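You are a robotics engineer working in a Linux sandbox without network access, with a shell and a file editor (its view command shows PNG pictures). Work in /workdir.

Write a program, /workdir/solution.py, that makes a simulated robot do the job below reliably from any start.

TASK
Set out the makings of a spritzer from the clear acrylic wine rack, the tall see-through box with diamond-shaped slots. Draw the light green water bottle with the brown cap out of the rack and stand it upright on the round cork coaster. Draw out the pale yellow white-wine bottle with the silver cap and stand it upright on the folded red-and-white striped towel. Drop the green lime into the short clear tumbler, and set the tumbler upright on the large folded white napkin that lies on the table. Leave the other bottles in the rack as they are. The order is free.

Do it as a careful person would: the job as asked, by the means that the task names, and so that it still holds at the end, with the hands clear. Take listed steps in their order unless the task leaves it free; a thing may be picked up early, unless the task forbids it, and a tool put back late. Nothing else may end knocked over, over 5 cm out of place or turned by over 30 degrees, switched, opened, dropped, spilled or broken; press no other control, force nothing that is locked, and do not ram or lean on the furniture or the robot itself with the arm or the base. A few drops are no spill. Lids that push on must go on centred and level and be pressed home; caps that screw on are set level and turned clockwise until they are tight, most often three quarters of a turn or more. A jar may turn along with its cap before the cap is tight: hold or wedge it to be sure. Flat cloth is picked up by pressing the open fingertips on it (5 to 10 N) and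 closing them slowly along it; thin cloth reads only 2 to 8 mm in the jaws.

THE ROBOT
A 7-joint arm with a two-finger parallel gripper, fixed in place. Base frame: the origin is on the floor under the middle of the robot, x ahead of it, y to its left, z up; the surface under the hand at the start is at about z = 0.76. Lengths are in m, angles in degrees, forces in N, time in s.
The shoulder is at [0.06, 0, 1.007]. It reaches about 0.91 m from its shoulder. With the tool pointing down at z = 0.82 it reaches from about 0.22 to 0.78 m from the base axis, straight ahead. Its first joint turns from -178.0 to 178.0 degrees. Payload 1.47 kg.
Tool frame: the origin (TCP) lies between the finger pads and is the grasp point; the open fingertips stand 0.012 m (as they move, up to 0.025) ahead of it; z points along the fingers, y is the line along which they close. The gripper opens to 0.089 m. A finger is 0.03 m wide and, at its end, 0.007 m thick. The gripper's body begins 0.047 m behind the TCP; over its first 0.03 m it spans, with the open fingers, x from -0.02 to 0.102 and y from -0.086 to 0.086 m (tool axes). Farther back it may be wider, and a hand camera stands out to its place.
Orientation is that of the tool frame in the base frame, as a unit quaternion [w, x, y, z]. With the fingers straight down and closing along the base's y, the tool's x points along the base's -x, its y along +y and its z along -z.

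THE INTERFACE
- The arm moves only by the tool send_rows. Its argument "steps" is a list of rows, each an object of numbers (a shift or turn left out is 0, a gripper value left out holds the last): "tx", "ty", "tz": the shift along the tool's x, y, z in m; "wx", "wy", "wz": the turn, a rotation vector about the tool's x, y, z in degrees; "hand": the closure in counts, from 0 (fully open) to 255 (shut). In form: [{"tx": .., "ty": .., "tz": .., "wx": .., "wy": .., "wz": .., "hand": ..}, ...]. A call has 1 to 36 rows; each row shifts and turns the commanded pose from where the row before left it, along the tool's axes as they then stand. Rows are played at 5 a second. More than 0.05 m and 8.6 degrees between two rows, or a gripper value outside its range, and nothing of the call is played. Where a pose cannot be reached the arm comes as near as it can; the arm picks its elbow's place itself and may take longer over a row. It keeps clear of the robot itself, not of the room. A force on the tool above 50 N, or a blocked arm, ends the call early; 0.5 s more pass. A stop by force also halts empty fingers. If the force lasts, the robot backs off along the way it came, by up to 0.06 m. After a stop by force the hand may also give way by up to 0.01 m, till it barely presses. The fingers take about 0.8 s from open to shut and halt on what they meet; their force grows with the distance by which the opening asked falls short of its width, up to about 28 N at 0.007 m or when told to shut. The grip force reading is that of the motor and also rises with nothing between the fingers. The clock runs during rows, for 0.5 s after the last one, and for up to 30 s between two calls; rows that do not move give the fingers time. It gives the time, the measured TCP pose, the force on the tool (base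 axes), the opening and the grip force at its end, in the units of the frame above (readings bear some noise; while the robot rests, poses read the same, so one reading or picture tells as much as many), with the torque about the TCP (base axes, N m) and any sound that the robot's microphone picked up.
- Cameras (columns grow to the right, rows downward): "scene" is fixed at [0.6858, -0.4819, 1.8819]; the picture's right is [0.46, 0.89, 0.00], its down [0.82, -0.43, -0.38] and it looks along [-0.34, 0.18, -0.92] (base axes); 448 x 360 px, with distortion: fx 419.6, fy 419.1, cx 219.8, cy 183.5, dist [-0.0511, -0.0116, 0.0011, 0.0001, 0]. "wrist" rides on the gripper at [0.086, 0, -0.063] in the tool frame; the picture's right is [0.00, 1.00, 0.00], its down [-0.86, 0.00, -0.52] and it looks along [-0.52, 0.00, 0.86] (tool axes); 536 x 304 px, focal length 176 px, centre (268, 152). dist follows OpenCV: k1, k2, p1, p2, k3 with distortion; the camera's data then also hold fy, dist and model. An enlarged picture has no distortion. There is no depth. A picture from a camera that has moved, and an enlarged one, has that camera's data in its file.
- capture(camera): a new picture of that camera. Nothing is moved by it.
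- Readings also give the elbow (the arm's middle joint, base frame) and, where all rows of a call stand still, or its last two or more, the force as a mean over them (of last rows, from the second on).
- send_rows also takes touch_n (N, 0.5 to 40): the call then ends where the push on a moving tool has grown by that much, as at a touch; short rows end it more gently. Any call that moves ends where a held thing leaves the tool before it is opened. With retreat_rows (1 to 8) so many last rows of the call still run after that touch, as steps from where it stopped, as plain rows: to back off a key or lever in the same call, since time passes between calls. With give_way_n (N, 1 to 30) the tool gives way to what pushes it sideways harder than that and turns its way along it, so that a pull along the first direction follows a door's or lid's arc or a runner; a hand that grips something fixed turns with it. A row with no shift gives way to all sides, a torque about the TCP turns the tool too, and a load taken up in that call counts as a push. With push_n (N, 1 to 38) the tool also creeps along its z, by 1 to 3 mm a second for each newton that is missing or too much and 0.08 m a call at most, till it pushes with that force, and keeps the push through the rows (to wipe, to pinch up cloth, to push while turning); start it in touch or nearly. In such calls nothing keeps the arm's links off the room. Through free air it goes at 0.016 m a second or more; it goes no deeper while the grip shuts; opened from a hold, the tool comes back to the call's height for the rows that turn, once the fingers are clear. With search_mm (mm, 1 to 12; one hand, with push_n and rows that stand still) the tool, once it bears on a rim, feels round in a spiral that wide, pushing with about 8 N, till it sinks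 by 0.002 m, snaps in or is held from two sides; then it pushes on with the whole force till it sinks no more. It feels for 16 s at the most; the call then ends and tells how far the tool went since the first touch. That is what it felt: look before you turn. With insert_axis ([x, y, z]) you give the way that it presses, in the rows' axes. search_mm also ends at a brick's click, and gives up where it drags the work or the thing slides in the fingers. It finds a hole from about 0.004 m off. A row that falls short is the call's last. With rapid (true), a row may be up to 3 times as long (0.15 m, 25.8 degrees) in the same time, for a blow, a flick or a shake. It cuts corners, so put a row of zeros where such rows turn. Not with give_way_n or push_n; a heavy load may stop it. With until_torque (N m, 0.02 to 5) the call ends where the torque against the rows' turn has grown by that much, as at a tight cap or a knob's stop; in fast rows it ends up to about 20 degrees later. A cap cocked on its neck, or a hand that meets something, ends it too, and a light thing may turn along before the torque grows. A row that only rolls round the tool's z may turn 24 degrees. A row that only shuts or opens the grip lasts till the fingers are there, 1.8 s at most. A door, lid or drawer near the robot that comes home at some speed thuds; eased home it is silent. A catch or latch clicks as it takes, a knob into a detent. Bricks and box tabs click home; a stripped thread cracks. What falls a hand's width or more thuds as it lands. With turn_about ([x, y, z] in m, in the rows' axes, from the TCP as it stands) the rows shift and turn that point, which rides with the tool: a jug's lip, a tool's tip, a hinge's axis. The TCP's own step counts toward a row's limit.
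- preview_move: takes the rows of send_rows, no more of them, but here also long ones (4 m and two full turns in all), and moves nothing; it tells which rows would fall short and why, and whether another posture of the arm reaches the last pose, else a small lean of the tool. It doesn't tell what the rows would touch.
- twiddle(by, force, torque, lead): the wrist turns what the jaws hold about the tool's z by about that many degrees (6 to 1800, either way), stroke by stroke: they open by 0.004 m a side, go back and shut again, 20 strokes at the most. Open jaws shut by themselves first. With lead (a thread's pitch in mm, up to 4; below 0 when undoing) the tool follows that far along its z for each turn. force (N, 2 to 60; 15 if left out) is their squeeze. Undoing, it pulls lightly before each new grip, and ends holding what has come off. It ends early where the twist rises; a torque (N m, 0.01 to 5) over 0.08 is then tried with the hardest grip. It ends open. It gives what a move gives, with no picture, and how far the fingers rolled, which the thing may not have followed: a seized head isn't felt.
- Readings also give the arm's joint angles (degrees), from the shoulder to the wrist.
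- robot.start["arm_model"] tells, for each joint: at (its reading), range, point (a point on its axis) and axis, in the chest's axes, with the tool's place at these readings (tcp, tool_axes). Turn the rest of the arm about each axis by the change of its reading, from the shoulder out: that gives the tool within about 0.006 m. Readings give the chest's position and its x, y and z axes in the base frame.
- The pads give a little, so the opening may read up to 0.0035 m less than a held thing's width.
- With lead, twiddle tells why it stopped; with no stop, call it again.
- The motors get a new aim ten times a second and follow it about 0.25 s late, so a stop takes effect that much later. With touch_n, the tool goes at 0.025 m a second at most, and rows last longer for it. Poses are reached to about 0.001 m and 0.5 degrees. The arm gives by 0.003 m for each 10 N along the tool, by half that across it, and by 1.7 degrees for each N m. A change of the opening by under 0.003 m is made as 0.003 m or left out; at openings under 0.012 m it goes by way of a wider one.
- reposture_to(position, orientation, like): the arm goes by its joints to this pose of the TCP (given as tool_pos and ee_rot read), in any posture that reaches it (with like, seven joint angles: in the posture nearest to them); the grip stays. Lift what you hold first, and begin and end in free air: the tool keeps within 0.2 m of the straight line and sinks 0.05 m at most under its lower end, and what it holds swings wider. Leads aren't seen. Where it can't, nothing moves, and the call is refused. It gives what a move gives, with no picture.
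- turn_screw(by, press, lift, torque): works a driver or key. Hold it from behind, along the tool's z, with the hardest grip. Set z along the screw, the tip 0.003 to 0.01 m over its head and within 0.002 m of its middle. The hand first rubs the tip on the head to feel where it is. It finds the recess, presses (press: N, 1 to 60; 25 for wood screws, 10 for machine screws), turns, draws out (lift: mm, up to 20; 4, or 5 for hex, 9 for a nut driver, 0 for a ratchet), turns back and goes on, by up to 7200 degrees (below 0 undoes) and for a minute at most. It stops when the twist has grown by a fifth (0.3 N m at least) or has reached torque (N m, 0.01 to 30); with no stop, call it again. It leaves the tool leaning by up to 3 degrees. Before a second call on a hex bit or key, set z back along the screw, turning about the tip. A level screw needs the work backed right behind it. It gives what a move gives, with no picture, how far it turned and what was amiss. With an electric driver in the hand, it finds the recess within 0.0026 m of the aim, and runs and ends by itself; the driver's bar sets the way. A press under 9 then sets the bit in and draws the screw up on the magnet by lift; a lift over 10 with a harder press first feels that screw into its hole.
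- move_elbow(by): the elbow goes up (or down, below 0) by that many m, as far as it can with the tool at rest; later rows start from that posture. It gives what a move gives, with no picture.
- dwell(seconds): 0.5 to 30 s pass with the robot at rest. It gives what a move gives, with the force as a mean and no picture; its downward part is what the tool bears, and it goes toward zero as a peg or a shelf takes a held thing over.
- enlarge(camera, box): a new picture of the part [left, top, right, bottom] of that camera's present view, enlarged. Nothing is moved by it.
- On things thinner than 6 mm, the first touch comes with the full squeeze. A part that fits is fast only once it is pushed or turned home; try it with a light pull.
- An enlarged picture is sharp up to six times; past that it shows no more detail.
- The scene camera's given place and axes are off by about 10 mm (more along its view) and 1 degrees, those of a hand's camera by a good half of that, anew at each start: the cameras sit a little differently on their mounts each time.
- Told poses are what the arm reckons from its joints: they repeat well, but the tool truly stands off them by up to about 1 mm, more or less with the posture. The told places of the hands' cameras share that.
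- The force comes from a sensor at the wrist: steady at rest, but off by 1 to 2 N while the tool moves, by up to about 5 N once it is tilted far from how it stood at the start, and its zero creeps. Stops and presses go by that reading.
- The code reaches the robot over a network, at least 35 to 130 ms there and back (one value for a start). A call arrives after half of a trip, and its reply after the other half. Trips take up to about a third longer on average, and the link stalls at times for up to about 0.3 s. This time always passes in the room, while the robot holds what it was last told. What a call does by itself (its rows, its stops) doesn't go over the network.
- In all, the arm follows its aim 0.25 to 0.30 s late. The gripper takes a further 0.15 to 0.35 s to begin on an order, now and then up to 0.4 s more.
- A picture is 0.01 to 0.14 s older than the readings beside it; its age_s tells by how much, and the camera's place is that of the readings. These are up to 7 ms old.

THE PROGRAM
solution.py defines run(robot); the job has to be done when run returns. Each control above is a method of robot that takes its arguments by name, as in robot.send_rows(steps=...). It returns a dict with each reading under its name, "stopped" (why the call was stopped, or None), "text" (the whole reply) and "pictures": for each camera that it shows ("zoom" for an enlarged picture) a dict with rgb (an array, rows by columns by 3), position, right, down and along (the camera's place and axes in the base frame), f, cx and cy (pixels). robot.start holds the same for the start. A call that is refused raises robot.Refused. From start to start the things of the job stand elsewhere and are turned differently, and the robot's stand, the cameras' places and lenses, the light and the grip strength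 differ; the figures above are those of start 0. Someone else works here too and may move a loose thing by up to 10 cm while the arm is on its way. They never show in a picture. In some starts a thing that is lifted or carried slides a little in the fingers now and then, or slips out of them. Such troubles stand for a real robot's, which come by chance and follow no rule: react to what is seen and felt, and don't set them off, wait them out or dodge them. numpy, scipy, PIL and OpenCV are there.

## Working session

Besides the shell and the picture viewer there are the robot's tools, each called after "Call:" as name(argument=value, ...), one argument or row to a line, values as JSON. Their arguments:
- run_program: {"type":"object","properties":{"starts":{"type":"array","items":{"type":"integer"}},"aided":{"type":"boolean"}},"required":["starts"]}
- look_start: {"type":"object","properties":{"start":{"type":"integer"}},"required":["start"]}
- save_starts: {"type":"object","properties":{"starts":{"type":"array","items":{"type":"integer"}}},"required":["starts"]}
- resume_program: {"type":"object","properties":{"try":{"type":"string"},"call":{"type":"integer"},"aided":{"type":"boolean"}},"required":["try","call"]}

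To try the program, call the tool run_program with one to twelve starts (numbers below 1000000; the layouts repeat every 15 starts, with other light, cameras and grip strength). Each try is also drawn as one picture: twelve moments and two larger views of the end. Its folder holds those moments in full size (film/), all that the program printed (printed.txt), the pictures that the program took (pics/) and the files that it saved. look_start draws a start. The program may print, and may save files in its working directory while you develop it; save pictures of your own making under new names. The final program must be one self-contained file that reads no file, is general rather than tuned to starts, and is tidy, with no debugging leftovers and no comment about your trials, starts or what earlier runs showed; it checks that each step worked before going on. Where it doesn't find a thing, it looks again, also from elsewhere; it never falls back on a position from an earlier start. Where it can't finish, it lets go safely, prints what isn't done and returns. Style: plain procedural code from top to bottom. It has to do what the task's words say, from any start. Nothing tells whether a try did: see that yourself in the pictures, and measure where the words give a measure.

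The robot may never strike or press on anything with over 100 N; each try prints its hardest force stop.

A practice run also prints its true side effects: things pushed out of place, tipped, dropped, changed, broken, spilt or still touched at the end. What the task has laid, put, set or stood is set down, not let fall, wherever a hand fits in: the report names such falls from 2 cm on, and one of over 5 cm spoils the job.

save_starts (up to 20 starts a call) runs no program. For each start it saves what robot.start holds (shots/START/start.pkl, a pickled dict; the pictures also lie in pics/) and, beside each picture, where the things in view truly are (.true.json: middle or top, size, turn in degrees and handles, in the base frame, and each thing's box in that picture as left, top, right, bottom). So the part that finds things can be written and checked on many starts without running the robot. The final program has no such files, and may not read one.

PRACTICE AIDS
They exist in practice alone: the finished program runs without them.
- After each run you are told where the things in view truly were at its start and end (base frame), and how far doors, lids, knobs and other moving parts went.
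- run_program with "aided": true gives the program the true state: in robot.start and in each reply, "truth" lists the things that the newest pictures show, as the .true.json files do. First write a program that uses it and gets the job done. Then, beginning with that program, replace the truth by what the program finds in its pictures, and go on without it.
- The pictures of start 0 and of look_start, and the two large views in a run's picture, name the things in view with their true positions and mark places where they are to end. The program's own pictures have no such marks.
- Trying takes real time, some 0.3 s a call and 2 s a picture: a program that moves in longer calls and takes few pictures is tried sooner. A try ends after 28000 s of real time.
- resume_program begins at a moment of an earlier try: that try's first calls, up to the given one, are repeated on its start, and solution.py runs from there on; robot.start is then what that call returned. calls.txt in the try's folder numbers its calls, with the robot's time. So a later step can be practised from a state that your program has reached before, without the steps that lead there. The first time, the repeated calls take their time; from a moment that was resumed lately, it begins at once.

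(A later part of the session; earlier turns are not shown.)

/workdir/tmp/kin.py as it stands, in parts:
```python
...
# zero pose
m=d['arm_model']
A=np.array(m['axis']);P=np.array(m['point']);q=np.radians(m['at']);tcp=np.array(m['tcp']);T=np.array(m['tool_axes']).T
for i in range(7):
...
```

View /workdir/tmp/m.png

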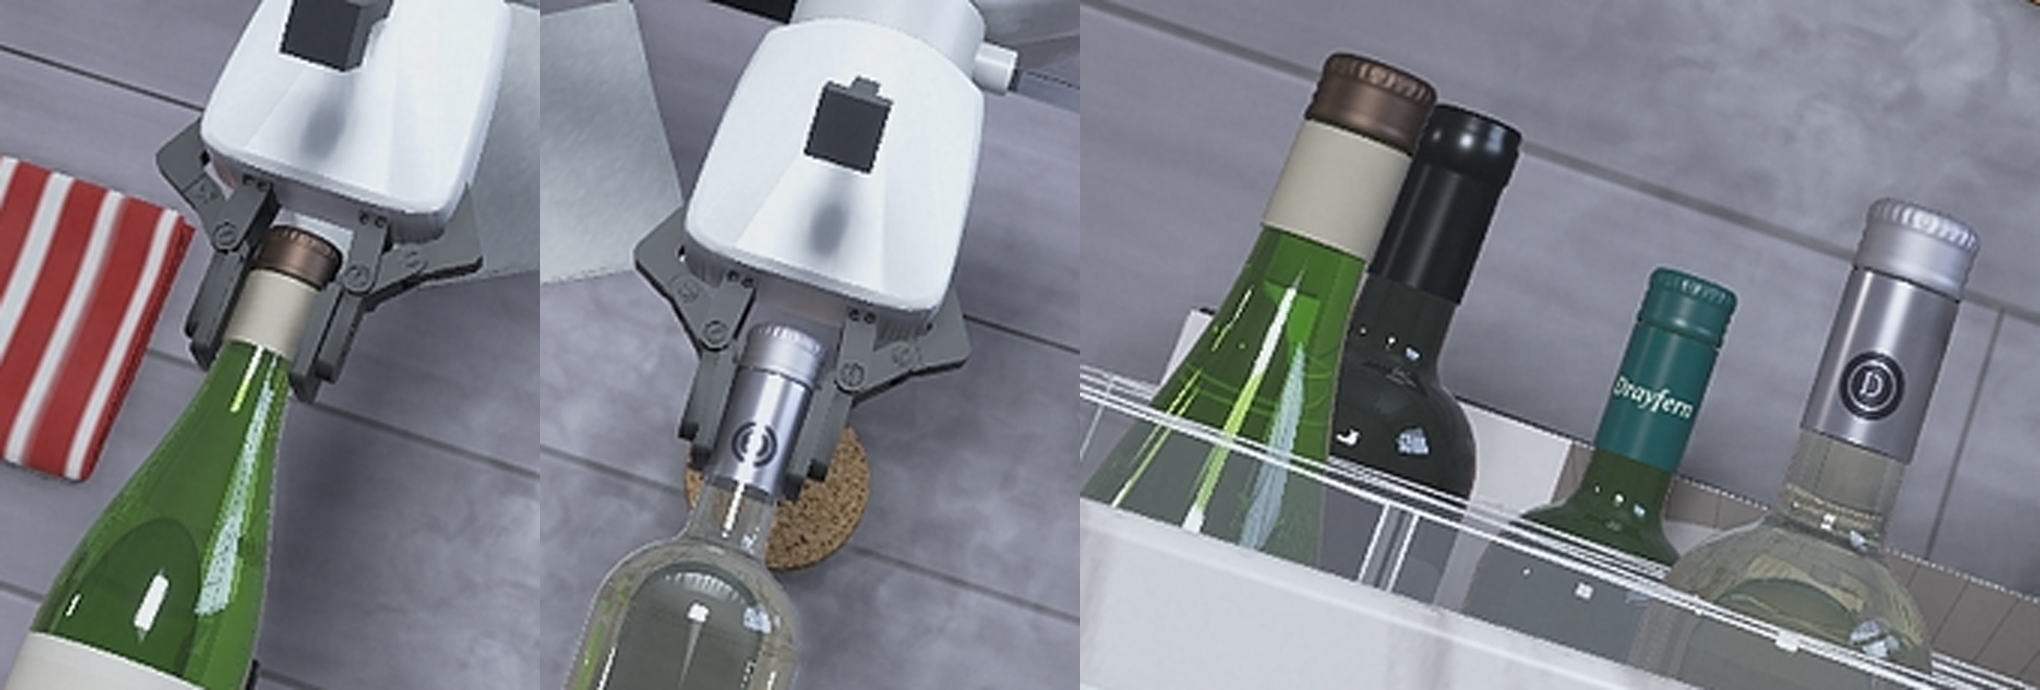

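```bash
cd /workdir && cat > tmp/meas.py <<'EOF'
import json,numpy as np,pickle
def cam(f): return {k:np.array(v) if isinstance(v,list) else v for k,v in json.load(open(f)).items()}
def ray(c,x,y): return c['along']+c['right']*(x-c['cx'])/c['f']+c['down']*(y-c['cy'])/c['f']
def hit(c,x,y,z): d=ray(c,x,y); return c['position']+d*(z-c['position'][2])/d[2]
def uv(p): return np.round([(p[0]-p[1])*.7071,(p[0]+p[1])*.7071,p[2]],3)
def tri(*obs):
    A=np.zeros((3,3));b=np.zeros(3)
    for c,x,y in obs:
        d=ray(c,x,y);d/=np.linalg.norm(d);M=np.eye(3)-np.outer(d,d);A+=M;b+=M@c['position']
    return np.linalg.solve(A,b)
c15=cam('runs/003_start0/pics/015_wrist.json');c7=cam('runs/003_start0/pics/007_wrist.json');c3=cam('runs/003_start0/pics/003_wrist.json')
g=lambda x,y:((x-804)/1.5,(y-1074)/1.5)
for n,p in dict(shelf_foot=(1130,1167),shelf_left=(810,1161),books_l=(1155,1133),books_r=(1327,1133),glass1=(1410,1160),glass2=(1422,1108),tray_l=(1460,1150),tray_f=(1550,1228),edge=(1000,1394),edge2=(1400,1394),cork=(1030,1222),knife=(815,1220),lamp=(1600,1235)).items(): print(n,uv(hit(c15,*g(*p),0.76)))
g7=lambda x,y:(x/1.5,(y-537)/1.5); g3=lambda x,y:((x-804)/1.5,y/1.5)
print('coupe top',uv(tri((c15,*g(1478,1125)),(c3,*g3(1438,100)))))
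print('shelf post top',uv(tri((c7,*g7(155,545)),(cam('runs/003_start0/pics/010_wrist.json'),(1140-804)/1.5,(610-537)/1.5))))
for s,px in ((5,(360,145)),(10,(366,143)),(11,(125,92))):
    c=cam(f'shots/{s}/pics/000_scene.json');print('pole',s,hit(c,*px,0.74).round(3),c['position'])
print('pole0',hit(cam('shots/0/pics/000_wrist.json'),510,12,0.74).round(3))
EOF
python3 tmp/meas.py
```

```text
shelf_foot [0.756 0.255 0.76 ]
shelf_left [0.766 0.902 0.76 ]
books_l [0.824 0.204 0.76 ]
books_r [ 0.825 -0.142  0.76 ]
glass1 [ 0.771 -0.309  0.76 ]
glass2 [ 0.875 -0.332  0.76 ]
tray_l [ 0.791 -0.41   0.76 ]
tray_f [ 0.635 -0.594  0.76 ]
edge [0.294 0.522 0.76 ]
edge2 [ 0.297 -0.296  0.76 ]
cork [0.645 0.458 0.76 ]
knife [0.648 0.894 0.76 ]
lamp [ 0.622 -0.696  0.76 ]
coupe top [ 0.611 -0.101  1.127]
shelf post top [0.774 0.26  1.217]
pole 5 [-0.055  0.164  0.74 ] [ 0.6827 -0.132   1.8782]
pole 10 [-0.084  0.187  0.74 ] [0.6513 0.3921 1.872 ]
pole 11 [-0.134  0.159  0.74 ] [ 0.2569 -0.6557  1.9317]
pole0 [-0.093  0.157  0.74 ]
```

```bash
mkdir -p /workdir/src && cd /workdir/src && cat > p1_arm.py <<'EOF'
# ---------------------------------------------------------------- geometry

def unit(v):
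    return v / np.linalg.norm(v, axis=-1, keepdims=True)


def heading(angle):
    """The level unit vector at an azimuth (radians)."""
    return np.array([np.cos(angle), np.sin(angle), 0.0])


def azimuth(v):
    return np.arctan2(v[1], v[0])


def wrap(angle):
    return (angle + np.pi) % (2 * np.pi) - np.pi


def turn(axis, angle):
    return Rotation.from_rotvec(unit(np.asarray(axis, float)) * angle).as_matrix()


def tool_axes(angle, pitch, roll=0.0):
    """Tool axes with the fingers toward an azimuth, pitched down; camera on top at roll 0."""
    z = heading(angle) * np.cos(pitch) - UP * np.sin(pitch)
    y = heading(angle - np.pi / 2)
    return np.column_stack([np.cross(y, z), y, z]) @ turn(UP, roll)


def line(start, end, step=0.02, swing=rad(5)):
    """Poses from start (left out) to end, straight and evenly spaced."""
    (p0, r0), (p1, r1) = start, end
    spin = Rotation.from_matrix(r1 @ r0.T).as_rotvec()
    count = int(max(np.linalg.norm(p1 - p0) / step, np.linalg.norm(spin) / swing)) + 1
    return [(p0 + (p1 - p0) * s, Rotation.from_rotvec(spin * s).as_matrix() @ r0)
            for s in np.arange(1, count + 1) / count]


def backed_off(pose, distance):
    return pose[0] - pose[1][:, 2] * distance, pose[1]


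def raised(pose, height):
    return pose[0] + UP * height, pose[1]


# ---------------------------------------------------------------- arm model

def arm_model(start):
    """The arm's joints in the base frame, from the robot's own description."""
    told = start["arm_model"]
    origin, axes = np.array(start["chest position"]), np.array(start["chest axes"]).T
    axis = unit(np.array(told["axis"]) @ axes.T)
    return {"at": rad(told["at"]), "range": rad(told["range"]), "axis": axis,
            "cross": np.array([np.cross(np.eye(3), a) for a in axis]),
            "point": origin + np.array(told["point"]) @ axes.T,
            "tcp": origin + axes @ told["tcp"], "tool": axes @ np.array(told["tool_axes"]).T}


def kinematics(arm, q):
    """Joint points, joint axes, TCP and tool axes for postures q (..., 7)."""
    rot = np.broadcast_to(np.eye(3), q.shape[:-1] + (3, 3))
    shift, points, axes = 0.0, [], []
    for i, cross in enumerate(arm["cross"]):
        points.append(rot @ arm["point"][i] + shift)
        axes.append(rot @ arm["axis"][i])
        angle = (q[..., i] - arm["at"][i])[..., None, None]
        rot = rot @ (np.eye(3) + np.sin(angle) * cross + (1 - np.cos(angle)) * (cross @ cross))
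        shift = points[-1] - rot @ arm["point"][i]
    return np.stack(points, -2), np.stack(axes, -2), rot @ arm["tcp"] + shift, rot @ arm["tool"]


def solve(arm, q, position, axes, rounds):
    """Least joint motion from postures q (n, 7) to a pose; also how far each still misses it."""
    for _ in range(rounds):
        points, joints, tcp, tool = kinematics(arm, q)
        spin = Rotation.from_matrix(axes @ tool.swapaxes(1, 2)).as_rotvec()
        error = np.hstack([position - tcp, 0.3 * spin])
        jacobian = np.concatenate([np.cross(joints, tcp[:, None] - points), 0.3 * joints], 2)
        gram = jacobian.swapaxes(1, 2) @ jacobian + 1e-4 * np.eye(6)
        step = (jacobian @ np.linalg.solve(gram, error[..., None]))[..., 0]
        q = q + step * np.minimum(1, 0.5 / (np.abs(step).max(1, keepdims=True) + 1e-9))
    return q, np.linalg.norm(error, axis=1)


def postures(arm, pose, tries=60):
    """Distinct postures that reach a pose within the joints' ranges."""
    low, high = arm["range"].T
    seeds = np.random.default_rng(0).uniform(0.8 * low, 0.8 * high, (tries, 7))
    q, miss = solve(arm, seeds, *pose, rounds=30)
    q = wrap(q)
    found = []
    for one in q[(miss < 1e-3) & (joint_room(arm, q) > 0)]:
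        if all(np.abs(one - other).max() > rad(15) for other in found):
            found.append(one)
    return np.reshape(found, (-1, 7))


def joint_room(arm, q):
    """How far the postures stay from the joint limits and from a stretched elbow (radians)."""
    low, high = arm["range"].T.copy()
    low[3] = ELBOW_STRETCHED
    return np.minimum(q - low, high - q).min(-1) - rad(4)


def box(frame, low, high, radius=0.0):
    """An obstacle: a box in a frame (origin, axes), grown by a radius."""
    return frame[0], frame[1], np.array(low, float), np.array(high, float), radius


def column(foot, height, radius):
    """An upright round obstacle."""
    return box((foot, np.eye(3)), (-0.7 * radius, -0.7 * radius, 0), (0.7 * radius, 0.7 * radius, height), 0) \
        if height < 3 * radius else box((foot, np.eye(3)), (0, 0, 0), (0, 0, height - 0.5 * radius), radius)


def clearance(arm, q, obstacles, hand):
    """The least gap between arm and hand (balls in the tool frame) and the room or the robot."""
    points, joints, tcp, tool = kinematics(arm, q)
    shoulder, elbow, wrist, flange = (points[..., i, :] for i in (1, 3, 4, 6))
    forearm, fingers = joints[..., 4, :], joints[..., 6, :]
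    links = [((shoulder + elbow) / 2, 0.09), (elbow, 0.1), (wrist - 0.3 * forearm, 0.07),
             (wrist - 0.2 * forearm, 0.06), (wrist - 0.1 * forearm, 0.075), (wrist, 0.085),
             (flange - 0.1 * fingers, 0.06), (flange - 0.03 * fingers, 0.05)]
    balls = np.concatenate([np.stack([centre for centre, _ in links], -2),
                            tcp[..., None, :] + hand[:, :3] @ tool.swapaxes(-1, -2)], -2)
    radii = np.r_[[radius for _, radius in links], hand[:, 3]]
    gap = (balls[..., 2] - radii).min(-1) - TABLE + 0.01
    for origin, axes, low, high, radius in obstacles:
        local = (balls - origin) @ axes
        outside = np.linalg.norm(local - np.clip(local, low, high), axis=-1)
        gap = np.minimum(gap, (outside - radii).min(-1) - radius)
    for end, radius in ((shoulder - 0.3 * UP, 0.085), (elbow, 0.075)):
        link = (end - shoulder)[..., None, :]
        offset = balls[..., 4:, :] - shoulder[..., None, :]
        share = np.clip((offset * link).sum(-1) / (link * link).sum(-1), 0, 1)
        apart = np.linalg.norm(offset - share[..., None] * link, axis=-1)
        gap = np.minimum(gap, (apart - radii[4:]).min(-1) - radius)
    return gap


def follow(arm, q, path, obstacles, hand):
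    """Where postures q (n, 7) end when the tool runs through a path, and how well each does.

    A pose of the path may hold one value for each posture. The grade lies below 0 where the
    arm can't follow or would touch something, and is 1 at best."""
    grade, track = np.ones(len(q)), []
    for position, axes in path:
        after, miss = solve(arm, q, position, axes, rounds=3)
        grade = np.minimum(grade, np.where(miss < 1e-3, 3 - np.abs(after - q).max(1) / rad(7), -1))
        q = after
        track.append(q)
    track = np.array(track)
    grade = np.minimum(grade, joint_room(arm, track).min(0) / rad(20))
    alive = grade > 0
    gap = clearance(arm, track[:, alive], obstacles, hand).min(0)
    grade[alive] = np.minimum(grade[alive], gap / 0.03)
    return q, grade
EOF
cat > p0_head.py <<'EOF'
"""Set out the makings of a spritzer: two bottles from the rack, and a lime in a tumbler."""

import cv2
import numpy as np
from scipy import ndimage
from scipy.optimize import least_squares
from scipy.spatial.transform import Rotation

rad = np.radians
UP = np.array([0.0, 0.0, 1.0])
TABLE = 0.76
ELBOW_STRETCHED = rad(28)
OPEN, SHUT = 0, 255

# Sizes in m. "out" is how far a bottle sticks out of the rack, "grip" where the pads take its
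# neck, both measured from the top of the cap. "outline" lists (distance from that top, radius).
WINE = {"name": "white-wine bottle", "length": 0.302, "radius": 0.038, "out": 0.106, "grip": 0.044,
        "outline": [(0, 0.0158), (0.019, 0.0158), (0.02, 0.0148), (0.085, 0.0145), (0.1, 0.028),
                    (0.125, 0.038), (0.302, 0.038)]}
WATER = {"name": "water bottle", "length": 0.28, "radius": 0.039, "out": 0.098, "grip": 0.037,
         "outline": [(0, 0.016), (0.05, 0.0158), (0.08, 0.021), (0.12, 0.032), (0.16, 0.039),
                     (0.28, 0.039)]}
SLOT_HEIGHT = 0.145
SLOT_PITCH = 0.153

# The hand as balls (x, y, z, radius) in the tool frame: body, knuckles and camera; open fingers.
HAND = np.array([(0, 0, -0.125, 0.045), (0, 0.02, -0.09, 0.04), (0, -0.02, -0.09, 0.04),
                 (0, 0.06, -0.06, 0.026), (0, -0.06, -0.06, 0.026),
                 (0.086, 0, -0.068, 0.023), (0.06, 0, -0.11, 0.02)])
OPEN_HAND = np.vstack([HAND, [(0, 0.053, -0.025, 0.017), (0, -0.053, -0.025, 0.017),
                              (0, 0.046, 0, 0.014), (0, -0.046, 0, 0.014)]])


class Unfinished(Exception):
    """A step can't be carried out; the message says why."""


EOF
cat > p2_move.py <<'EOF'


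# ---------------------------------------------------------------- moving

def measured_pose(reply):
    w, x, y, z = reply["ee_rot"]
    return np.array(reply["tool_pos"]), Rotation.from_quat([x, y, z, w]).as_matrix()


def note(job, reply, aim):
    """Keep the newest readings and the pose that the next rows start from."""
    job["reply"], job["q"] = reply, rad(reply["joint angles"])
    job["pose"] = measured_pose(reply) if reply["stopped"] else aim
    trace(job, reply)
    return reply["stopped"]


def run_path(job, path, **options):
    """Send the poses as rows. Returns why the robot stopped early, or None."""
    for first in range(0, len(path), 36):
        (position, axes), rows = job["pose"], []
        for pose in path[first:first + 36]:
            spin = Rotation.from_matrix(axes.T @ pose[1]).as_rotvec(degrees=True)
            values = [*(axes.T @ (pose[0] - position)), *spin]
            rows.append(dict(zip(("tx", "ty", "tz", "wx", "wy", "wz"), map(float, values))))
            position, axes = pose
        stopped = note(job, job["robot"].send_rows(steps=rows, **options), (position, axes))
        if stopped:
            return stopped
    return None


def move(job, pose, step=0.02, **options):
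    return run_path(job, line(job["pose"], pose, step), **options)


def set_jaws(job, closure):
    """Drive the jaws and return their opening."""
    note(job, job["robot"].send_rows(steps=[{"hand": int(closure)}]), job["pose"])
    return job["reply"]["gripper_width"]


def rest(job):
    """Stand still for a moment and return the mean force on the tool."""
    note(job, job["robot"].send_rows(steps=[{}] * 3), job["pose"])
    return np.array(job["reply"]["contact_force"])


def travel(job, goal):
    """Take the empty hand to a posture, by way of a second one where the room is in the way."""
    arm, start, obstacles = job["arm"], job["q"], room_obstacles(job)
    spread = np.linspace(0, 1, 300)[:, None] * np.random.default_rng(0).normal(0, 0.8, (300, 7))
    vias = np.clip((start + goal) / 2 + spread, *(arm["range"].T * 0.9))
    share = np.linspace(0, 1, 25)[:, None, None]
    tracks = np.concatenate([start + share * (vias - start), vias + share * (goal - vias)])
    gaps = clearance(arm, tracks, obstacles, OPEN_HAND)
    ends = np.minimum(gaps[0] + np.arange(50)[:, None] * 0.004, gaps[-1] + np.arange(50)[::-1, None] * 0.004)
    lack = np.clip(np.minimum(ends, 0.04) - gaps, 0, None).max(0)
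    best = np.argmin(lack + 0.004 * np.linalg.norm(spread, axis=1))
    if gaps[2:-2, best].min() < min(0, gaps[0, 0]):
        raise Unfinished("the arm finds no free way")
    for end in ([vias[best], goal] if best else [goal]):
        start = job["q"]
        count = int(np.abs(end - start)[:6].max() / rad(60)) + 1
        for q in start + (end - start) * np.arange(1, count + 1)[:, None] / count:
            position, axes = kinematics(arm, q)[2:]
            x, y, z, w = Rotation.from_matrix(axes).as_quat()
            reply = job["robot"].reposture_to(position=position.tolist(), orientation=[w, x, y, z],
                                              like=np.degrees(q).tolist())
            if note(job, reply, (position, axes)):
                raise Unfinished("the arm was stopped on its way: " + reply["stopped"])
EOF
cat > p4_bottle.py <<'EOF'


# ---------------------------------------------------------------- the room

def room_obstacles(job, leave_out=None):
    """What the arm has to keep clear of, as far as it is known by now."""
    obstacles = [column(np.array([-0.09, 0.165, TABLE]), 1.3, 0.04)]
    if "rack" in job:
        rack = job["rack"]
        obstacles += [box(rack, (0, -1, -1), (1, 1, 1)),
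                      box(rack, (-0.03, -1, -1), (1, 1, -0.28)),
                      box(rack, (-0.095, 0.2, -1), (1, 1, 1)),
                      box(rack, (-0.135, -1, -1), (1, -0.3, -0.13)),
                      box(rack, (-0.097, -SLOT_PITCH / 2, -0.149), (0, -SLOT_PITCH / 2, -0.149), 0.018),
                      box(rack, (-0.078, 0, -0.228), (0, 0, -0.228), 0.018)]
    for name, shape in job["shapes"].items():
        if name != leave_out:
            obstacles += shape
    return obstacles


def bottle_shape(bottle, top, along):
    """Obstacles for a bottle with the top of its cap at top and its foot in the direction along."""
    across = unit(np.cross(along, UP + [0.01, 0, 0]))
    frame = top, np.column_stack([along, across, np.cross(along, across)])
    return [box(frame, (0.01, 0, 0), (0.1, 0, 0), 0.018),
            box(frame, (0.125, 0, 0), (bottle["length"] - 0.02, 0, 0), bottle["radius"])]


# ---------------------------------------------------------------- bottles

def neck_grip(bottle, top, along, beside, slant):
    """The tool's pose at a bottle's neck, slanted toward beside, with the camera behind the cap."""
    z = along * np.cos(slant) + beside * np.sin(slant)
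    x = beside * np.cos(slant) - along * np.sin(slant)
    return top + along * bottle["grip"] - z * 0.003, np.column_stack([x, np.cross(z, x), z])


def hand_with(bottle, slant):
    """The hand's balls with those of a held bottle's body."""
    along = np.array([-np.sin(slant), 0, np.cos(slant)])
    places = np.linspace(0.14, bottle["length"] - 0.025, 4) - bottle["grip"]
    return np.vstack([HAND, [(*(along * place), bottle["radius"]) for place in places]])


def draw_path(bottle, top, into, side, slant):
    """Poses that draw a bottle out of its slot and swing it upright.

    The jaws can't bear a level bottle by its neck. So the foot slides along the slot while the
    neck rises as far as the slot allows, and it leaves the rack only when the bottle is steep."""
    length, radius, left = bottle["length"], bottle["radius"], np.cross(UP, into)
    face = top + into * bottle["out"] - UP * radius * np.sqrt(2)
    depths = [length - bottle["out"], 0.165, 0.1, 0.06, 0.04, 0.03, 0.02, 0.012]
    tilts = rad([0, 3, 10, 18.5, 26.5, 32.5, 39, 45])
    path = []
    for share in np.linspace(0, 7, 25)[1:]:
        depth, tilt = np.interp(share, range(8), depths), np.interp(share, range(8), tilts)
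        foot = face + into * depth + UP * (radius * np.sqrt(1 + np.cos(tilt) ** 2) + 0.003)
        along = into * np.cos(tilt) - UP * np.sin(tilt)
        position, axes = neck_grip(bottle, foot - along * length, along, side * left, slant)
        path.append((position, turn(left, -rad(3.5) * min(1, tilt / rad(35))) @ axes))
    position, axes = path[-1]
    for share in np.linspace(0, 1, 13)[1:]:
        path.append((position - into * 0.09 * share - UP * 0.01 * share ** 2,
                     turn(left, rad(48.5) * share) @ axes))
    return path


def carry_path(job, start, position, swing, bulge, count=24):
    """Poses round the shoulder from start to position, turning about the vertical by swing.

    swing and bulge (of the arc's radius) may be arrays of one length: one path for each."""
    centre = job["arm"]["point"][0] * [1, 1, 0]
    first, last = start[0] - centre, position - centre
    sweep = wrap(azimuth(last) - azimuth(first))
    path = []
    for time in np.arange(1, count + 1) / count:
        share = (time + time * time * (3 - 2 * time)) / 2
        radius = np.hypot(*first[:2]) * (1 - share) + np.hypot(*last[:2]) * share
        radius = radius + np.asarray(bulge)[..., None] * np.sin(np.pi * share)
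        height = first[2] + (last[2] - first[2]) * share ** 2
        spin = Rotation.from_rotvec(np.asarray(swing)[..., None] * UP * share).as_matrix()
        path.append((centre + heading(azimuth(first) + sweep * share) * radius + UP * height, spin @ start[1]))
    return path


def plan_set_down(job, q, start, position, hand, obstacles):
    """The best way for postures q to carry an upright thing from start and set it down.

    position is the TCP's at the end. Returns the grades of all postures with their swings and bulges."""
    arm = job["arm"]
    options = [(swing, bulge) for swing in rad(np.arange(-180, 181, 20)) for bulge in (0, -0.13, 0.1)]
    swing, bulge = np.tile(options, (len(q), 1)).T
    path = carry_path(job, start, position + UP * HOVER, swing, bulge)
    end, grade = follow(arm, np.repeat(q, len(options), 0), path, obstacles, hand)
    axes = path[-1][1]
    down = [(position + UP * HOVER * share, axes) for share in (0.6, 0.3, 0)]
    end, lower = follow(arm, end, down, obstacles, hand)
    away = [(position - axes[:, :, 2] * distance, axes) for distance in (0, 0.025, 0.05, 0.075)]
    grade = np.minimum(np.minimum(grade, lower), follow(arm, end, away, obstacles, OPEN_HAND)[1])
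    grade = (grade - 0.05 * np.abs(swing) * (grade > 0) * grade - 0.5 * np.abs(bulge) * (grade > 0) * grade).reshape(len(q), -1)
    best = grade.argmax(1)
    return grade.max(1), *np.array(options)[best].T


def plan_bottle(job, bottle, top, spot):
    """Choose the side, slant and posture with which the whole way of a bottle goes best."""
    arm, into = job["arm"], job["rack"][1][:, 0]
    obstacles = room_obstacles(job, leave_out=bottle["name"])
    place = spot + UP * (bottle["length"] - bottle["grip"])
    best = (0,)
    for slant in rad([38, 30, 46]):
        for side in (1, -1):
            grip = neck_grip(bottle, top, into, side * np.cross(UP, into), slant)
            ready = grip[0] - into * STAND_OFF, grip[1]
            first = postures(arm, ready, 150)
            if not len(first):
                continue
            q, grade = follow(arm, first, [ready] + line(ready, grip), obstacles, OPEN_HAND)
            path = draw_path(bottle, top, into, side, slant)
            q, drawn = follow(arm, q, path[1::2], obstacles, HAND)
            grade = np.minimum(grade, drawn)
            keep = [i for i in np.argsort(-grade)[:8] if grade[i] > 0]
            if keep:
                carried = plan_set_down(job, q[keep], path[-1], place, hand_with(bottle, slant), obstacles)[0]
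                for i, value in zip(keep, np.minimum(grade[keep], carried)):
                    value -= 0.02 * value * np.abs(first[i] - job["q"]).sum()
                    if value > best[0]:
                        best = value, side, slant, first[i], grade[i], carried[keep.index(i)]
        if best[0] > 0.2:
            break
    if best[0] <= 0:
        raise Unfinished(f"the arm has no way to take the {bottle['name']} to its place")
    log('plan', best[0], best[1], np.degrees(best[2]), np.degrees(best[3]), best[4:])
    return best[1:4]
EOF
sed -i 's/^SLOT_PITCH = 0.153/SLOT_PITCH = 0.153\nHOVER = 0.05\nSTAND_OFF = 0.09/' p0_head.py
cat > dbg.py <<'EOF'


np.set_printoptions(precision=4, suppress=True, linewidth=220)
def log(*a): print(*a)
def trace(job, r):
    if 'tool_pos' not in r: return
    import inspect
    who = [f.function for f in inspect.stack()[2:5]]
    p, R = measured_pose(r)
    e = np.degrees(Rotation.from_matrix(R @ job['pose'][1].T).as_rotvec())
    print(f"T {'<'.join(who)[:34]:34s} t={r['time']} p={p} dp={((p-job['pose'][0])*1000).round(1)} dr={e.round(1)} F={r['contact_force']} T={r['wrist_torque']} w={r['gripper_width']} g={r['gripper_force']} q={[round(a) for a in r['joint angles']]} {r['stopped'] or ''} {r.get('sound') or ''}")
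EOF
cat > /workdir/tmp/offplan.py <<'EOF'
import pickle,json,time,sys
src=''.join(open('/workdir/src/'+f).read() for f in ['p0_head.py','p1_arm.py','p2_move.py','p4_bottle.py','dbg.py'])
exec(src)
def truth(s):
    T={}
    for c in ['scene','wrist']:
        for t in json.load(open(f'/workdir/shots/{s}/pics/000_{c}.true.json'))['things']: T.setdefault(t['name'],t)
    return T
for s in map(int,sys.argv[1:]):
    st=pickle.load(open(f'/workdir/shots/{s}/start.pkl','rb'));T=truth(s)
    into=heading(rad(T['white wine bottle']['yaw']-90))
    job={'arm':arm_model(st),'q':rad(st['joint angles']),'shapes':{}}
    tops={'white-wine bottle':np.array(T['white wine bottle']['centre'])-into*0.1535,'water bottle':np.array(T['mineral water bottle']['centre'])-into*0.144}
    job['rack']=((tops[WINE['name']]+into*WINE['out']+tops[WATER['name']]+into*WATER['out'])/2,np.column_stack([into,np.cross(UP,into),UP]))
    for b in (WINE,WATER): job['shapes'][b['name']]=bottle_shape(b,tops[b['name']],into)
    job['shapes']['tumbler']=[column(np.array(T['folded napkin']['centre']),0.095,0.042)]
    for b,n in ((WINE,'folded tea towel'),(WATER,'coaster')):
        spot=np.r_[T[n]['centre'][:2],T[n]['foot_top_z'][1]]
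        t=time.time();print(s,b['name'],end=' ')
        try: plan_bottle(job,b,tops[b['name']],spot)
        except Unfinished as e: print(e)
        job['shapes'][b['name']]=bottle_shape(b,spot+UP*b['length'],-UP)
    print('  time',round(time.time()-t,1))
EOF
cd /workdir && OMP_NUM_THREADS=1 python3 tmp/offplan.py $(seq 0 14)
```

```text
0 white-wine bottle the arm has no way to take the white-wine bottle to its place
0 water bottle the arm has no way to take the water bottle to its place
  time 0.4
1 white-wine bottle the arm has no way to take the white-wine bottle to its place
1 water bottle the arm has no way to take the water bottle to its place
  time 0.4
2 white-wine bottle plan 0.3454429695540944 1 46.0 [  51.0726  -78.9761  -80.3274  125.9227   -8.2197    3.1581 -157.1698] (np.float64(0.57403286427055), np.float64(0.4422179221754698))
2 water bottle plan 0.057373045522211764 -1 46.0 [ 28.453   72.9996 -96.4169 128.4307  14.2479 -10.6633 148.038 ] (np.float64(0.9919473420110422), np.float64(0.06665275507872186))
  time 0.7
3 white-wine bottle the arm has no way to take the white-wine bottle to its place
3 water bottle the arm has no way to take the water bottle to its place
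  time 0.4
4 white-wine bottle the arm has no way to take the white-wine bottle to its place
4 water bottle the arm has no way to take the water bottle to its place
  time 0.4
5 white-wine bottle plan 0.3886414268798317 -1 46.0 [ 37.7281  90.0966 -99.2763 122.0214  46.052   10.1495 128.6488] (np.float64(0.5281960651989822), np.float64(0.46666466066349954))
5 water bottle plan 0.04472111028793066 -1 38.0 [ 15.9419  44.8158 -77.7267 127.2403  33.353  -35.3018 108.3514] (np.float64(0.9036618362896006), np.float64(0.052222957155832445))
  time 0.6
6 white-wine bottle the arm has no way to take the white-wine bottle to its place
6 water bottle the arm has no way to take the water bottle to its place
  time 0.4
7 white-wine bottle the arm has no way to take the white-wine bottle to its place
7 water bottle the arm has no way to take the water bottle to its place
  time 0.4
8 white-wine bottle the arm has no way to take the white-wine bottle to its place
8 water bottle the arm has no way to take the water bottle to its place
  time 0.4
9 white-wine bottle the arm has no way to take the white-wine bottle to its place
9 water bottle the arm has no way to take the water bottle to its place
  time 0.4
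10 white-wine bottle plan 0.4101761493628856 1 46.0 [ 126.7333  -63.5102  -94.0801  117.84    -23.2775  -21.04   -132.5374] (np.float64(0.7255919593418508), np.float64(0.4585192856628431))
10 water bottle the arm has no way to take the water bottle to its place
  time 0.4
11 white-wine bottle plan 0.37999252467682165 -1 46.0 [ 37.6862  90.1074 -99.2501 122.0254  46.1228  10.1204 128.5991] (np.float64(0.5296757239574666), np.float64(0.4666651373341321))
11 water bottle plan 0.055388943623274664 -1 38.0 [ 16.1332  44.8185 -77.826  127.3989  33.4152 -35.3227 108.3356] (np.float64(0.9203979510708696), np.float64(0.06666538877884125))
  time 0.7
12 white-wine bottle plan 0.4453702683789076 -1 46.0 [ 37.7215  90.0987 -99.2591 122.0502  46.1212  10.1114 128.5923] (np.float64(0.5351990915664875), np.float64(0.631757033311782))
12 water bottle plan 0.05745281873726469 -1 38.0 [  8.5229  33.2884 -63.5425 124.1848  43.811  -42.2461  88.3468] (np.float64(0.9070422120024354), np.float64(0.06666161442207709))
  time 0.7
13 white-wine bottle the arm has no way to take the white-wine bottle to its place
13 water bottle the arm has no way to take the water bottle to its place
  time 0.4
14 white-wine bottle plan 0.3603329310604631 1 38.0 [-112.9512   47.8528   78.8302  126.8443  -43.9315  -31.9521 -102.1794] (np.float64(0.7977048864342239), np.float64(0.4503736851957538))
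14 water bottle plan 0.05493534255510464 -1 46.0 [ 37.5105  89.888  -99.1457 122.0538  46.2721   9.8145 128.3488] (np.float64(0.5898361007186126), np.float64(0.06666349999484537))
  time 0.5
```

```bash
cd /workdir && cat > tmp/reach.py <<'EOF'
import sys
sys.argv=sys.argv[:1]
exec(open('/workdir/tmp/offplan.py').read())
np.set_printoptions(precision=0,linewidth=250)
for s in (0,1,4,7,10):
    T=truth(s);into=heading(rad(T['white wine bottle']['yaw']-90))
    tops={'white-wine bottle':np.array(T['white wine bottle']['centre'])-into*0.1535,'water bottle':np.array(T['mineral water bottle']['centre'])-into*0.144}
    for b in (WINE,WATER):
      for side in (1,-1):
        for sl in (25,38):
            P=draw_path(b,tops[b['name']],into,side,rad(sl))
            out=[]
            for p,R in P[::3]+[P[23],P[-1]]:
                w=p-R[:,2]*0.247-np.array([.06,0,1.007]); a=w@R[:,2]; l=np.linalg.norm(w-a*R[:,2])
                out.append(np.hypot(a,abs(l-0.076))*1000)
            print(s,b['name'][:5],side,sl,np.array(out))
EOF
python3 tmp/reach.py
```

```text
0 white 1 25 [492. 465. 427. 426. 449. 478. 511. 548. 583. 616. 648. 677. 573. 693.]
0 white 1 38 [506. 480. 445. 444. 466. 492. 522. 557. 588. 613. 638. 661. 580. 673.]
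0 white -1 25 [506. 481. 449. 452. 476. 505. 538. 574. 609. 642. 674. 704. 599. 721.]
0 white -1 38 [537. 513. 482. 484. 506. 532. 562. 595. 625. 651. 677. 701. 617. 714.]
0 water 1 25 [508. 492. 458. 459. 481. 507. 538. 573. 607. 639. 671. 701. 597. 718.]
0 water 1 38 [538. 523. 490. 490. 510. 534. 562. 593. 623. 648. 674. 697. 615. 710.]
0 water -1 25 [496. 478. 440. 437. 457. 484. 515. 550. 584. 616. 648. 677. 574. 694.]
0 water -1 38 [512. 495. 458. 456. 475. 499. 528. 560. 590. 615. 640. 662. 582. 675.]
1 white 1 25 [540. 513. 475. 473. 494. 521. 553. 589. 624. 655. 687. 716. 614. 733.]
1 white 1 38 [559. 533. 497. 495. 515. 540. 569. 602. 632. 657. 682. 705. 625. 718.]
1 white -1 25 [545. 518. 482. 482. 504. 531. 563. 599. 633. 664. 696. 726. 623. 743.]
1 white -1 38 [570. 545. 510. 509. 529. 554. 583. 616. 646. 671. 696. 719. 638. 733.]
1 water 1 25 [569. 553. 518. 517. 537. 562. 591. 625. 657. 688. 719. 749. 647. 766.]
1 water 1 38 [601. 586. 553. 551. 569. 591. 618. 648. 677. 701. 726. 749. 669. 763.]
1 water -1 25 [550. 532. 490. 484. 501. 526. 555. 589. 621. 651. 682. 711. 612. 727.]
1 water -1 38 [561. 544. 504. 499. 515. 538. 565. 596. 624. 648. 672. 694. 617. 706.]
4 white 1 25 [547. 519. 478. 474. 494. 520. 551. 587. 620. 651. 682. 710. 611. 727.]
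4 white 1 38 [556. 530. 492. 488. 506. 531. 559. 593. 622. 646. 670. 692. 615. 705.]
4 white -1 25 [567. 542. 509. 510. 533. 559. 590. 626. 659. 691. 722. 752. 649. 769.]
4 white -1 38 [600. 577. 545. 545. 565. 589. 618. 650. 679. 704. 729. 752. 671. 766.]
4 water 1 25 [548. 531. 493. 490. 510. 535. 565. 599. 632. 663. 694. 724. 622. 741.]
4 water 1 38 [572. 556. 520. 516. 534. 557. 585. 616. 645. 669. 694. 717. 637. 731.]
4 water -1 25 [544. 527. 488. 484. 503. 528. 558. 592. 625. 656. 687. 717. 616. 734.]
4 water -1 38 [565. 548. 511. 507. 524. 548. 575. 606. 635. 659. 684. 707. 628. 720.]
7 white 1 25 [542. 514. 475. 472. 492. 519. 550. 587. 621. 652. 683. 712. 611. 729.]
7 white 1 38 [556. 530. 492. 489. 509. 534. 563. 596. 626. 650. 675. 697. 619. 710.]
7 white -1 25 [554. 529. 494. 494. 517. 544. 575. 611. 645. 676. 708. 738. 635. 755.]
7 white -1 38 [584. 559. 526. 526. 546. 570. 599. 632. 661. 686. 712. 735. 654. 748.]
7 water 1 25 [556. 539. 503. 501. 521. 546. 576. 610. 642. 673. 705. 734. 633. 752.]
7 water 1 38 [584. 568. 534. 531. 549. 572. 599. 630. 659. 683. 708. 731. 651. 745.]
7 water -1 25 [545. 527. 487. 481. 500. 524. 554. 588. 621. 651. 683. 712. 612. 729.]
7 water -1 38 [560. 543. 505. 500. 517. 540. 568. 599. 628. 651. 676. 699. 620. 712.]
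10 white 1 25 [504. 475. 436. 432. 453. 480. 512. 548. 582. 612. 643. 670. 572. 685.]
10 white 1 38 [505. 479. 442. 438. 458. 482. 512. 545. 575. 599. 622. 643. 568. 655.]
10 white -1 25 [543. 521. 495. 501. 526. 553. 583. 618. 651. 683. 714. 743. 641. 759.]
10 white -1 38 [585. 564. 539. 543. 564. 589. 616. 647. 676. 702. 727. 750. 668. 763.]
10 water 1 25 [479. 461. 423. 421. 443. 470. 501. 537. 571. 604. 636. 665. 561. 682.]
10 water 1 38 [495. 478. 442. 440. 460. 485. 514. 547. 577. 602. 627. 650. 569. 663.]
10 water -1 25 [491. 476. 442. 443. 467. 494. 525. 560. 594. 627. 659. 689. 584. 706.]
10 water -1 38 [521. 507. 474. 475. 496. 520. 548. 580. 610. 636. 662. 685. 602. 698.]
```

```bash
cd /workdir && python3 - <<'EOF'
import re
p='src/p1_arm.py';s=open(p).read()
s=s.replace("gap = (balls[..., 2] - radii).min(-1) - TABLE + 0.01","gap = (balls[..., 2] - radii)[..., :len(links) + len(HAND)].min(-1) - TABLE")
open(p,'w').write(s)
p='src/p4_bottle.py';s=open(p).read()
s=s.replace("""    for share in np.linspace(0, 1, 13)[1:]:
        path.append((position - into * 0.09 * share - UP * 0.01 * share ** 2,
                     turn(left, rad(48.5) * share) @ axes))""","""    for share in np.linspace(0, 1, 17)[1:]:
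        path.append((position - into * 0.19 * share - UP * 0.09 * share ** 2,
                     turn(left, rad(48.5) * share) @ axes))""")
open(p,'w').write(s)
EOF
OMP_NUM_THREADS=1 python3 tmp/offplan.py $(seq 0 14) | sed 's/np.float64//g'
```

```text
0 white-wine bottle plan 0.8232071012460643 -1 38.0 [ 37.8871  87.1991 -98.8728 111.0689  31.9912  11.7303 141.5856] ((1.0), (1.0))
0 water bottle plan 0.8356255218731032 -1 38.0 [ 23.6548  67.1123 -82.7405 112.2224  64.6842 -14.8428  96.0412] ((1.0), (1.0))
  time 0.6
1 white-wine bottle plan 0.765461662566385 1 38.0 [-111.2221   78.3862   91.5701  105.8052  -34.6428   -2.3042 -133.7194] ((1.0), (0.9476401224401702))
1 water bottle plan 0.8510958630638347 -1 38.0 [  7.527   62.5656 -73.1524  97.9003  67.2875 -18.5874  86.5407] ((1.0), (1.0))
  time 0.4
2 white-wine bottle plan 0.8549356860384574 -1 38.0 [ 44.0942  81.0276 -97.2001 125.9028  29.8724   0.7727 138.6543] ((1.0), (1.0))
2 water bottle plan 0.8537103034289721 -1 38.0 [ 25.7407  53.755  -83.5339 128.2908  38.8825 -28.0733 111.5871] ((1.0), (1.0))
  time 0.5
3 white-wine bottle plan 0.8595363727269519 -1 38.0 [ 37.8398  87.1304 -98.8994 110.9912  31.8363  11.7374 141.661 ] ((1.0), (1.0))
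3 water bottle plan 0.8524160011550906 -1 38.0 [ 24.9921  69.1442 -87.2352 117.2337  41.602  -13.579  120.0892] ((1.0), (1.0))
  time 0.6
4 white-wine bottle plan 0.758751712149476 1 38.0 [-96.1482  60.2973  71.4844  99.0883 -62.2708 -20.535  -89.3585] ((1.0), (0.9650934149601134))
4 water bottle plan 0.8213369023688896 -1 38.0 [ 22.1583  78.0591 -92.4714 106.2646  26.7912  -1.5944 141.0359] ((0.9604520002745179), (1.0))
  time 0.6
5 white-wine bottle plan 0.8353036841101072 -1 38.0 [ 38.997   76.2298 -92.0405 125.0893  54.3713  -6.7678 113.0245] ((1.0), (1.0))
5 water bottle plan 0.04782904104086425 -1 38.0 [ 15.9419  44.8158 -77.7267 127.2403  33.353  -35.3018 108.3514] ((1.0), (0.055852234995956825))
  time 1.1
6 white-wine bottle plan 0.8903468783382436 1 38.0 [  80.2931  -66.6856  -96.7548  106.967   -28.7586  -16.4057 -129.2355] ((1.0), (0.9650934149601134))
6 water bottle plan 0.6194188044536295 -1 38.0 [ 22.2213  77.9913 -92.5072 106.3303  26.4885  -1.6053 141.2786] ((0.9636836224924836), (0.822302639302473))
  time 0.6
7 white-wine bottle plan 0.7408386077809623 1 38.0 [-105.8466   72.6422   86.9711  106.2108  -36.1563   -9.5579 -127.5135] ((1.0), (0.9476401224401702))
7 water bottle plan 0.839565153174873 -1 38.0 [ 17.4217  73.1047 -90.0528 108.1597  20.0249  -8.6866 143.5375] ((1.0), (0.9825467074800567))
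  time 0.4
8 white-wine bottle plan 0.7352281322271726 1 38.0 [-111.1985   78.4324   91.5732  105.7547  -34.6685   -2.2593 -133.7512] ((1.0), (0.9476401224401702))
8 water bottle plan 0.8349904009113139 -1 38.0 [ 10.6093  67.4906 -82.9059 106.0734  34.1487 -15.2118 124.7412] ((1.0), (0.9650934149601134))
  time 0.3
9 white-wine bottle plan 0.7577282196698276 1 38.0 [-106.8114   60.0315   82.4481  118.1098  -33.327   -22.8914 -120.3248] ((1.0), (0.9650934149601134))
9 water bottle plan 0.8100259174799994 -1 38.0 [ 29.6155  80.5616 -91.9465 113.4313  58.4833  -2.1309 112.0708] ((1.0), (1.0))
  time 0.6
10 white-wine bottle plan 0.8777306180389155 1 38.0 [ 130.4699  -54.2574  -97.6797  120.5033  -11.4926  -33.0425 -134.3505] ((1.0), (0.9825467074800567))
10 water bottle plan 0.7597130194905068 -1 38.0 [ 85.2215  86.5468 -98.492  115.4512  33.7388   9.4082 139.0714] ((1.0), (0.9825467074800567))
  time 0.5
11 white-wine bottle plan 0.8120134190217355 -1 38.0 [ 38.9505  76.1913 -91.992  125.0876  54.4367  -6.8298 112.9461] ((1.0), (1.0))
11 water bottle plan 0.8308500803471562 -1 38.0 [ 16.1332  44.8185 -77.826  127.3989  33.4152 -35.3227 108.3356] ((1.0), (1.0))
  time 0.5
12 white-wine bottle plan 0.8346835400737483 -1 38.0 [ 38.9834  76.1865 -92.0033 125.1063  54.4439  -6.8349 112.9384] ((1.0), (1.0))
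12 water bottle plan 0.8468153430597491 -1 38.0 [  8.5229  33.2884 -63.5425 124.1848  43.811  -42.2461  88.3468] ((1.0), (0.9825467074800567))
  time 0.5
13 white-wine bottle plan 0.870838745762772 -1 38.0 [ 37.8597  87.1824 -98.866  111.0599  31.9707  11.7097 141.5906] ((1.0), (1.0))
13 water bottle plan 0.343345473073855 -1 38.0 [ 24.9941  69.112  -87.1746 117.3058  41.612  -13.6634 120.0881] ((1.0), (0.39620007480610275))
  time 0.6
14 white-wine bottle plan 0.7861115039530161 1 38.0 [-112.9512   47.8528   78.8302  126.8443  -43.9315  -31.9521 -102.1794] ((1.0), (0.9825467074800567))
14 water bottle plan 0.8267571157232368 -1 38.0 [ 38.7393  75.7391 -91.7963 125.0701  54.549   -7.2561 112.5545] ((1.0), (1.0))
  time 0.6
```

```bash
cd /workdir && cat > src/t1.py <<'EOF'

def truths(job):
    T={}
    for c in ('scene','wrist'):
        for t in job['robot'].capture(camera=c)['truth']: T.setdefault(t['name'],t)
    return T
def run(robot):
    st=robot.start
    job={'robot':robot,'arm':arm_model(st),'shapes':{}}
    note(job,st,measured_pose(st))
    T={t['name']:t for t in st['truth']}
    into=heading(rad(T['white wine bottle']['yaw']-90))
    tops={'white-wine bottle':np.array(T['white wine bottle']['centre'])-into*0.1535-UP*0.001,'water bottle':np.array(T['mineral water bottle']['centre'])-into*0.144-UP*0.001}
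    job['rack']=((tops[WINE['name']]+into*WINE['out']+tops[WATER['name']]+into*WATER['out'])/2,np.column_stack([into,np.cross(UP,into),UP]))
    for b in (WINE,WATER): job['shapes'][b['name']]=bottle_shape(b,tops[b['name']],into)
    job['shapes']['tumbler']=[column(np.array(T['tumbler']['centre'])-UP*0.046,0.095,0.042)]
    for b,n,tn in ((WINE,'folded tea towel','white wine bottle'),(WATER,'coaster','mineral water bottle')):
        def show():
            t={t['name']:t for t in robot.capture(camera='scene')['truth']}
            print('   TRUE',[(t[k]['centre'],t[k]['tilt'],t[k]['foot_top_z']) for k in (tn,n) if k in t])
        spot=np.r_[T[n]['centre'][:2],T[n]['foot_top_z'][1]]
        top=tops[b['name']]
        side,slant,q=plan_bottle(job,b,top,spot)
        travel(job,q)
        robot.capture(camera='wrist')
        grip=neck_grip(b,top,into,side*np.cross(UP,into),slant)
        move(job,grip,0.015)
        set_jaws(job,SHUT)
        robot.capture(camera='wrist')
        path=draw_path(b,top,into,side,slant)
        for k in range(0,40,4):
            part=[]
            for pose in path[k:k+4]: part+=line(part[-1] if part else job['pose'],pose,0.01,rad(2))
            if run_path(job,part): move(job,part[-1],0.01)
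            if k in (16,20,24,36): show()
        robot.capture(camera='wrist')
        rest(job)
        place=spot+UP*(b['length']-b['grip'])
        obst=room_obstacles(job,b['name'])
        g,swing,bulge=plan_set_down(job,job['q'][None],job['pose'],place,hand_with(b,slant),obst)
        print(g,swing,bulge)
        cp=carry_path(job,job['pose'],place+UP*HOVER,swing[0],bulge[0],36)
        run_path(job,cp); rest(job); show(); robot.capture(camera='wrist')
        move(job,raised(job['pose'],-0.035),0.008); rest(job)
        move(job,raised(job['pose'],-0.03),0.002,touch_n=4); rest(job); show()
        set_jaws(job,OPEN)
        move(job,backed_off(job['pose'],0.075),0.015); show()
        job['shapes'][b['name']]=bottle_shape(b,spot+UP*b['length'],-UP)
    print('.'*10)
EOF
cat > build.sh <<'EOF'
#!/bin/bash
cd /workdir/src; cat "$@" > ../solution.py
EOF
chmod +x build.sh; ./build.sh p0_head.py p1_arm.py p2_move.py p4_bottle.py dbg.py t1.py
```

```text
(no output)
```

Call:
run_program(
  starts=[0],
  aided=true,
)

```text
start 0: the program crashed; ended at 58 s after 37 calls; force stops 0; side effects: coaster was pushed out of place; wine white was dropped, not set down; picture: runs/006_start0/film.png
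truly, at the start (base frame, m): mineral water bottle middle [0.613, -0.654, 1.128], turned 45.0 degrees; coaster middle [0.484, -0.302, 0.763], turned 50.0 degrees; lime middle [0.646, -0.335, 0.783], turned 84.0 degrees; tumbler middle [0.546, -0.106, 0.806], turned 64.0 degrees; folded napkin middle [0.248, -0.342, 0.763], turned 165.0 degrees; white wine bottle middle [0.722, -0.547, 1.128], turned 45.0 degrees; folded tea towel middle [0.232, -0.589, 0.768], turned -135.0 degrees
truly, at the end (base frame, m): mineral water bottle middle [0.613, -0.654, 1.128], turned 45.0 degrees; coaster middle [0.482, -0.482, 0.763], turned 55.0 degrees; lime middle [0.727, -0.254, 0.781], turned 126.0 degrees; tumbler middle [0.551, -0.095, 0.806], turned 63.0 degrees; folded napkin middle [0.248, -0.342, 0.763], turned 165.0 degrees; white wine bottle middle [0.546, -0.175, 0.798], turned -114.0 degrees; folded tea towel middle [0.232, -0.589, 0.768], turned -135.0 degrees; wine glass middle [0.318, -0.757, 0.862], turned -135.0 degrees; foil capsule middle [0.523, -0.565, 0.979], turned 45.0 degrees; screw cap middle [0.518, -0.559, 1.127], turned 45.0 degrees; wine glass middle [0.378, -0.859, 0.862], turned -135.0 degrees; screw cap middle [0.578, -0.512, 0.9], turned 45.0 degrees; black-labelled wine bottle middle [0.612, -0.653, 0.979], turned 45.0 degrees; dip dish middle [0.163, -0.94, 0.784], turned -135.0 degrees
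10.3 -11.2  -4.2] F=[-0.1, -0.4, -0.1] T=[0.03, -0.02, 0.05] w=0.0 g=21.0 q=[-121, 84, 120, 85, 88, -68, -176]  
T rest<run<<module>                  t=46.0 p=[ 0.2598 -0.6009  1.0341] dp=[ 27.8 -11.9 -50.9] dr=[-10.2 -11.   -4.1] F=[-0.3, -0.6, -0.3] T=[0.03, -0.06, 0.08] w=0.0 g=21.2 q=[-121, 84, 120, 85, 88, -68, -176]  
   TRUE [([0.546, -0.175, 0.798], 90, [0.744, 0.851]), ([0.232, -0.589, 0.768], 0, [0.76, 0.777])]
T run_path<move<run                  t=47.9 p=[ 0.2664 -0.6079  1.    ] dp=[ 34.4 -18.9 -50. ] dr=[-10.2 -11.   -4.1] F=[-0.1, -0.5, -0.3] T=[0.03, -0.03, 0.06] w=0.0 g=20.9 q=[-122, 86, 117, 87, 86, -65, -175]  
T rest<run<<module>                  t=49.1 p=[ 0.2662 -0.6079  1.0003] dp=[ 34.2 -18.9 -49.7] dr=[-10.2 -11.   -4.1] F=[-0.1, -0.4, -0.1] T=[0.03, -0.02, 0.05] w=0.0 g=21.5 q=[-122, 86, 117, 87, 86, -65, -175]  
T run_path<move<run                  t=53.0 p=[ 0.2717 -0.6134  0.9701] dp=[ 39.7 -24.4 -49.9] dr=[-10.2 -10.9  -4.1] F=[0.0, -0.5, -0.2] T=[0.03, -0.01, 0.05] w=0.0 g=21.2 q=[-122, 89, 114, 89, 84, -62, -174]  
T rest<run<<module>                  t=54.3 p=[ 0.2716 -0.6134  0.9705] dp=[ 39.6 -24.4 -49.5] dr=[-10.2 -10.9  -4.1] F=[0.0, -0.7, -0.1] T=[0.05, 0.0, 0.07] w=0.0 g=20.7 q=[-122, 89, 114, 89, 84, -62, -174]  
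   TRUE [([0.546, -0.175, 0.798], 90, [0.744, 0.851]), ([0.232, -0.589, 0.768], 0, [0.76, 0.777])]
T set_jaws<run<<module>              t=56.3 p=[ 0.2716 -0.6134  0.9704] dp=[ 39.6 -24.4 -49.6] dr=[-10.2 -10.9  -4.1] F=[-0.2, -0.6, -0.1] T=[0.04, -0.02, 0.08] w=0.0887 g=0.0 q=[-122, 89, 114, 89, 84, -62, -174]  
T run_path<move<run                  t=57.9 p=[ 0.2258 -0.5744  1.0158] dp=[ 31.6 -11.9 -63.3] dr=[-10.3 -11.   -4.2] F=[0.2, -0.6, -0.5] T=[0.02, -0.03, 0.04] w=0.0887 g=0.0 q=[-130, 88, 120, 97, 88, -67, -172]  
   TRUE [([0.546, -0.175, 0.798], 90, [0.744, 0.851]), ([0.232, -0.589, 0.768], 0, [0.76, 0.777])]
plan 0.7489882060893656 -1 38.0 [ 23.0016  90.1253 -96.5779 107.3707 101.166    6.4849  77.0694] (np.float64(1.0), np.float64(1.0))
Traceback (most recent call last):
  File "solution.py", line 439, in run
    travel(job,q)
    ~~~~~~^^^^^^^
  File "solution.py", line 259, in travel
    raise Unfinished("the arm finds no free way")
<run_path>.Unfinished: the arm finds no free way
```

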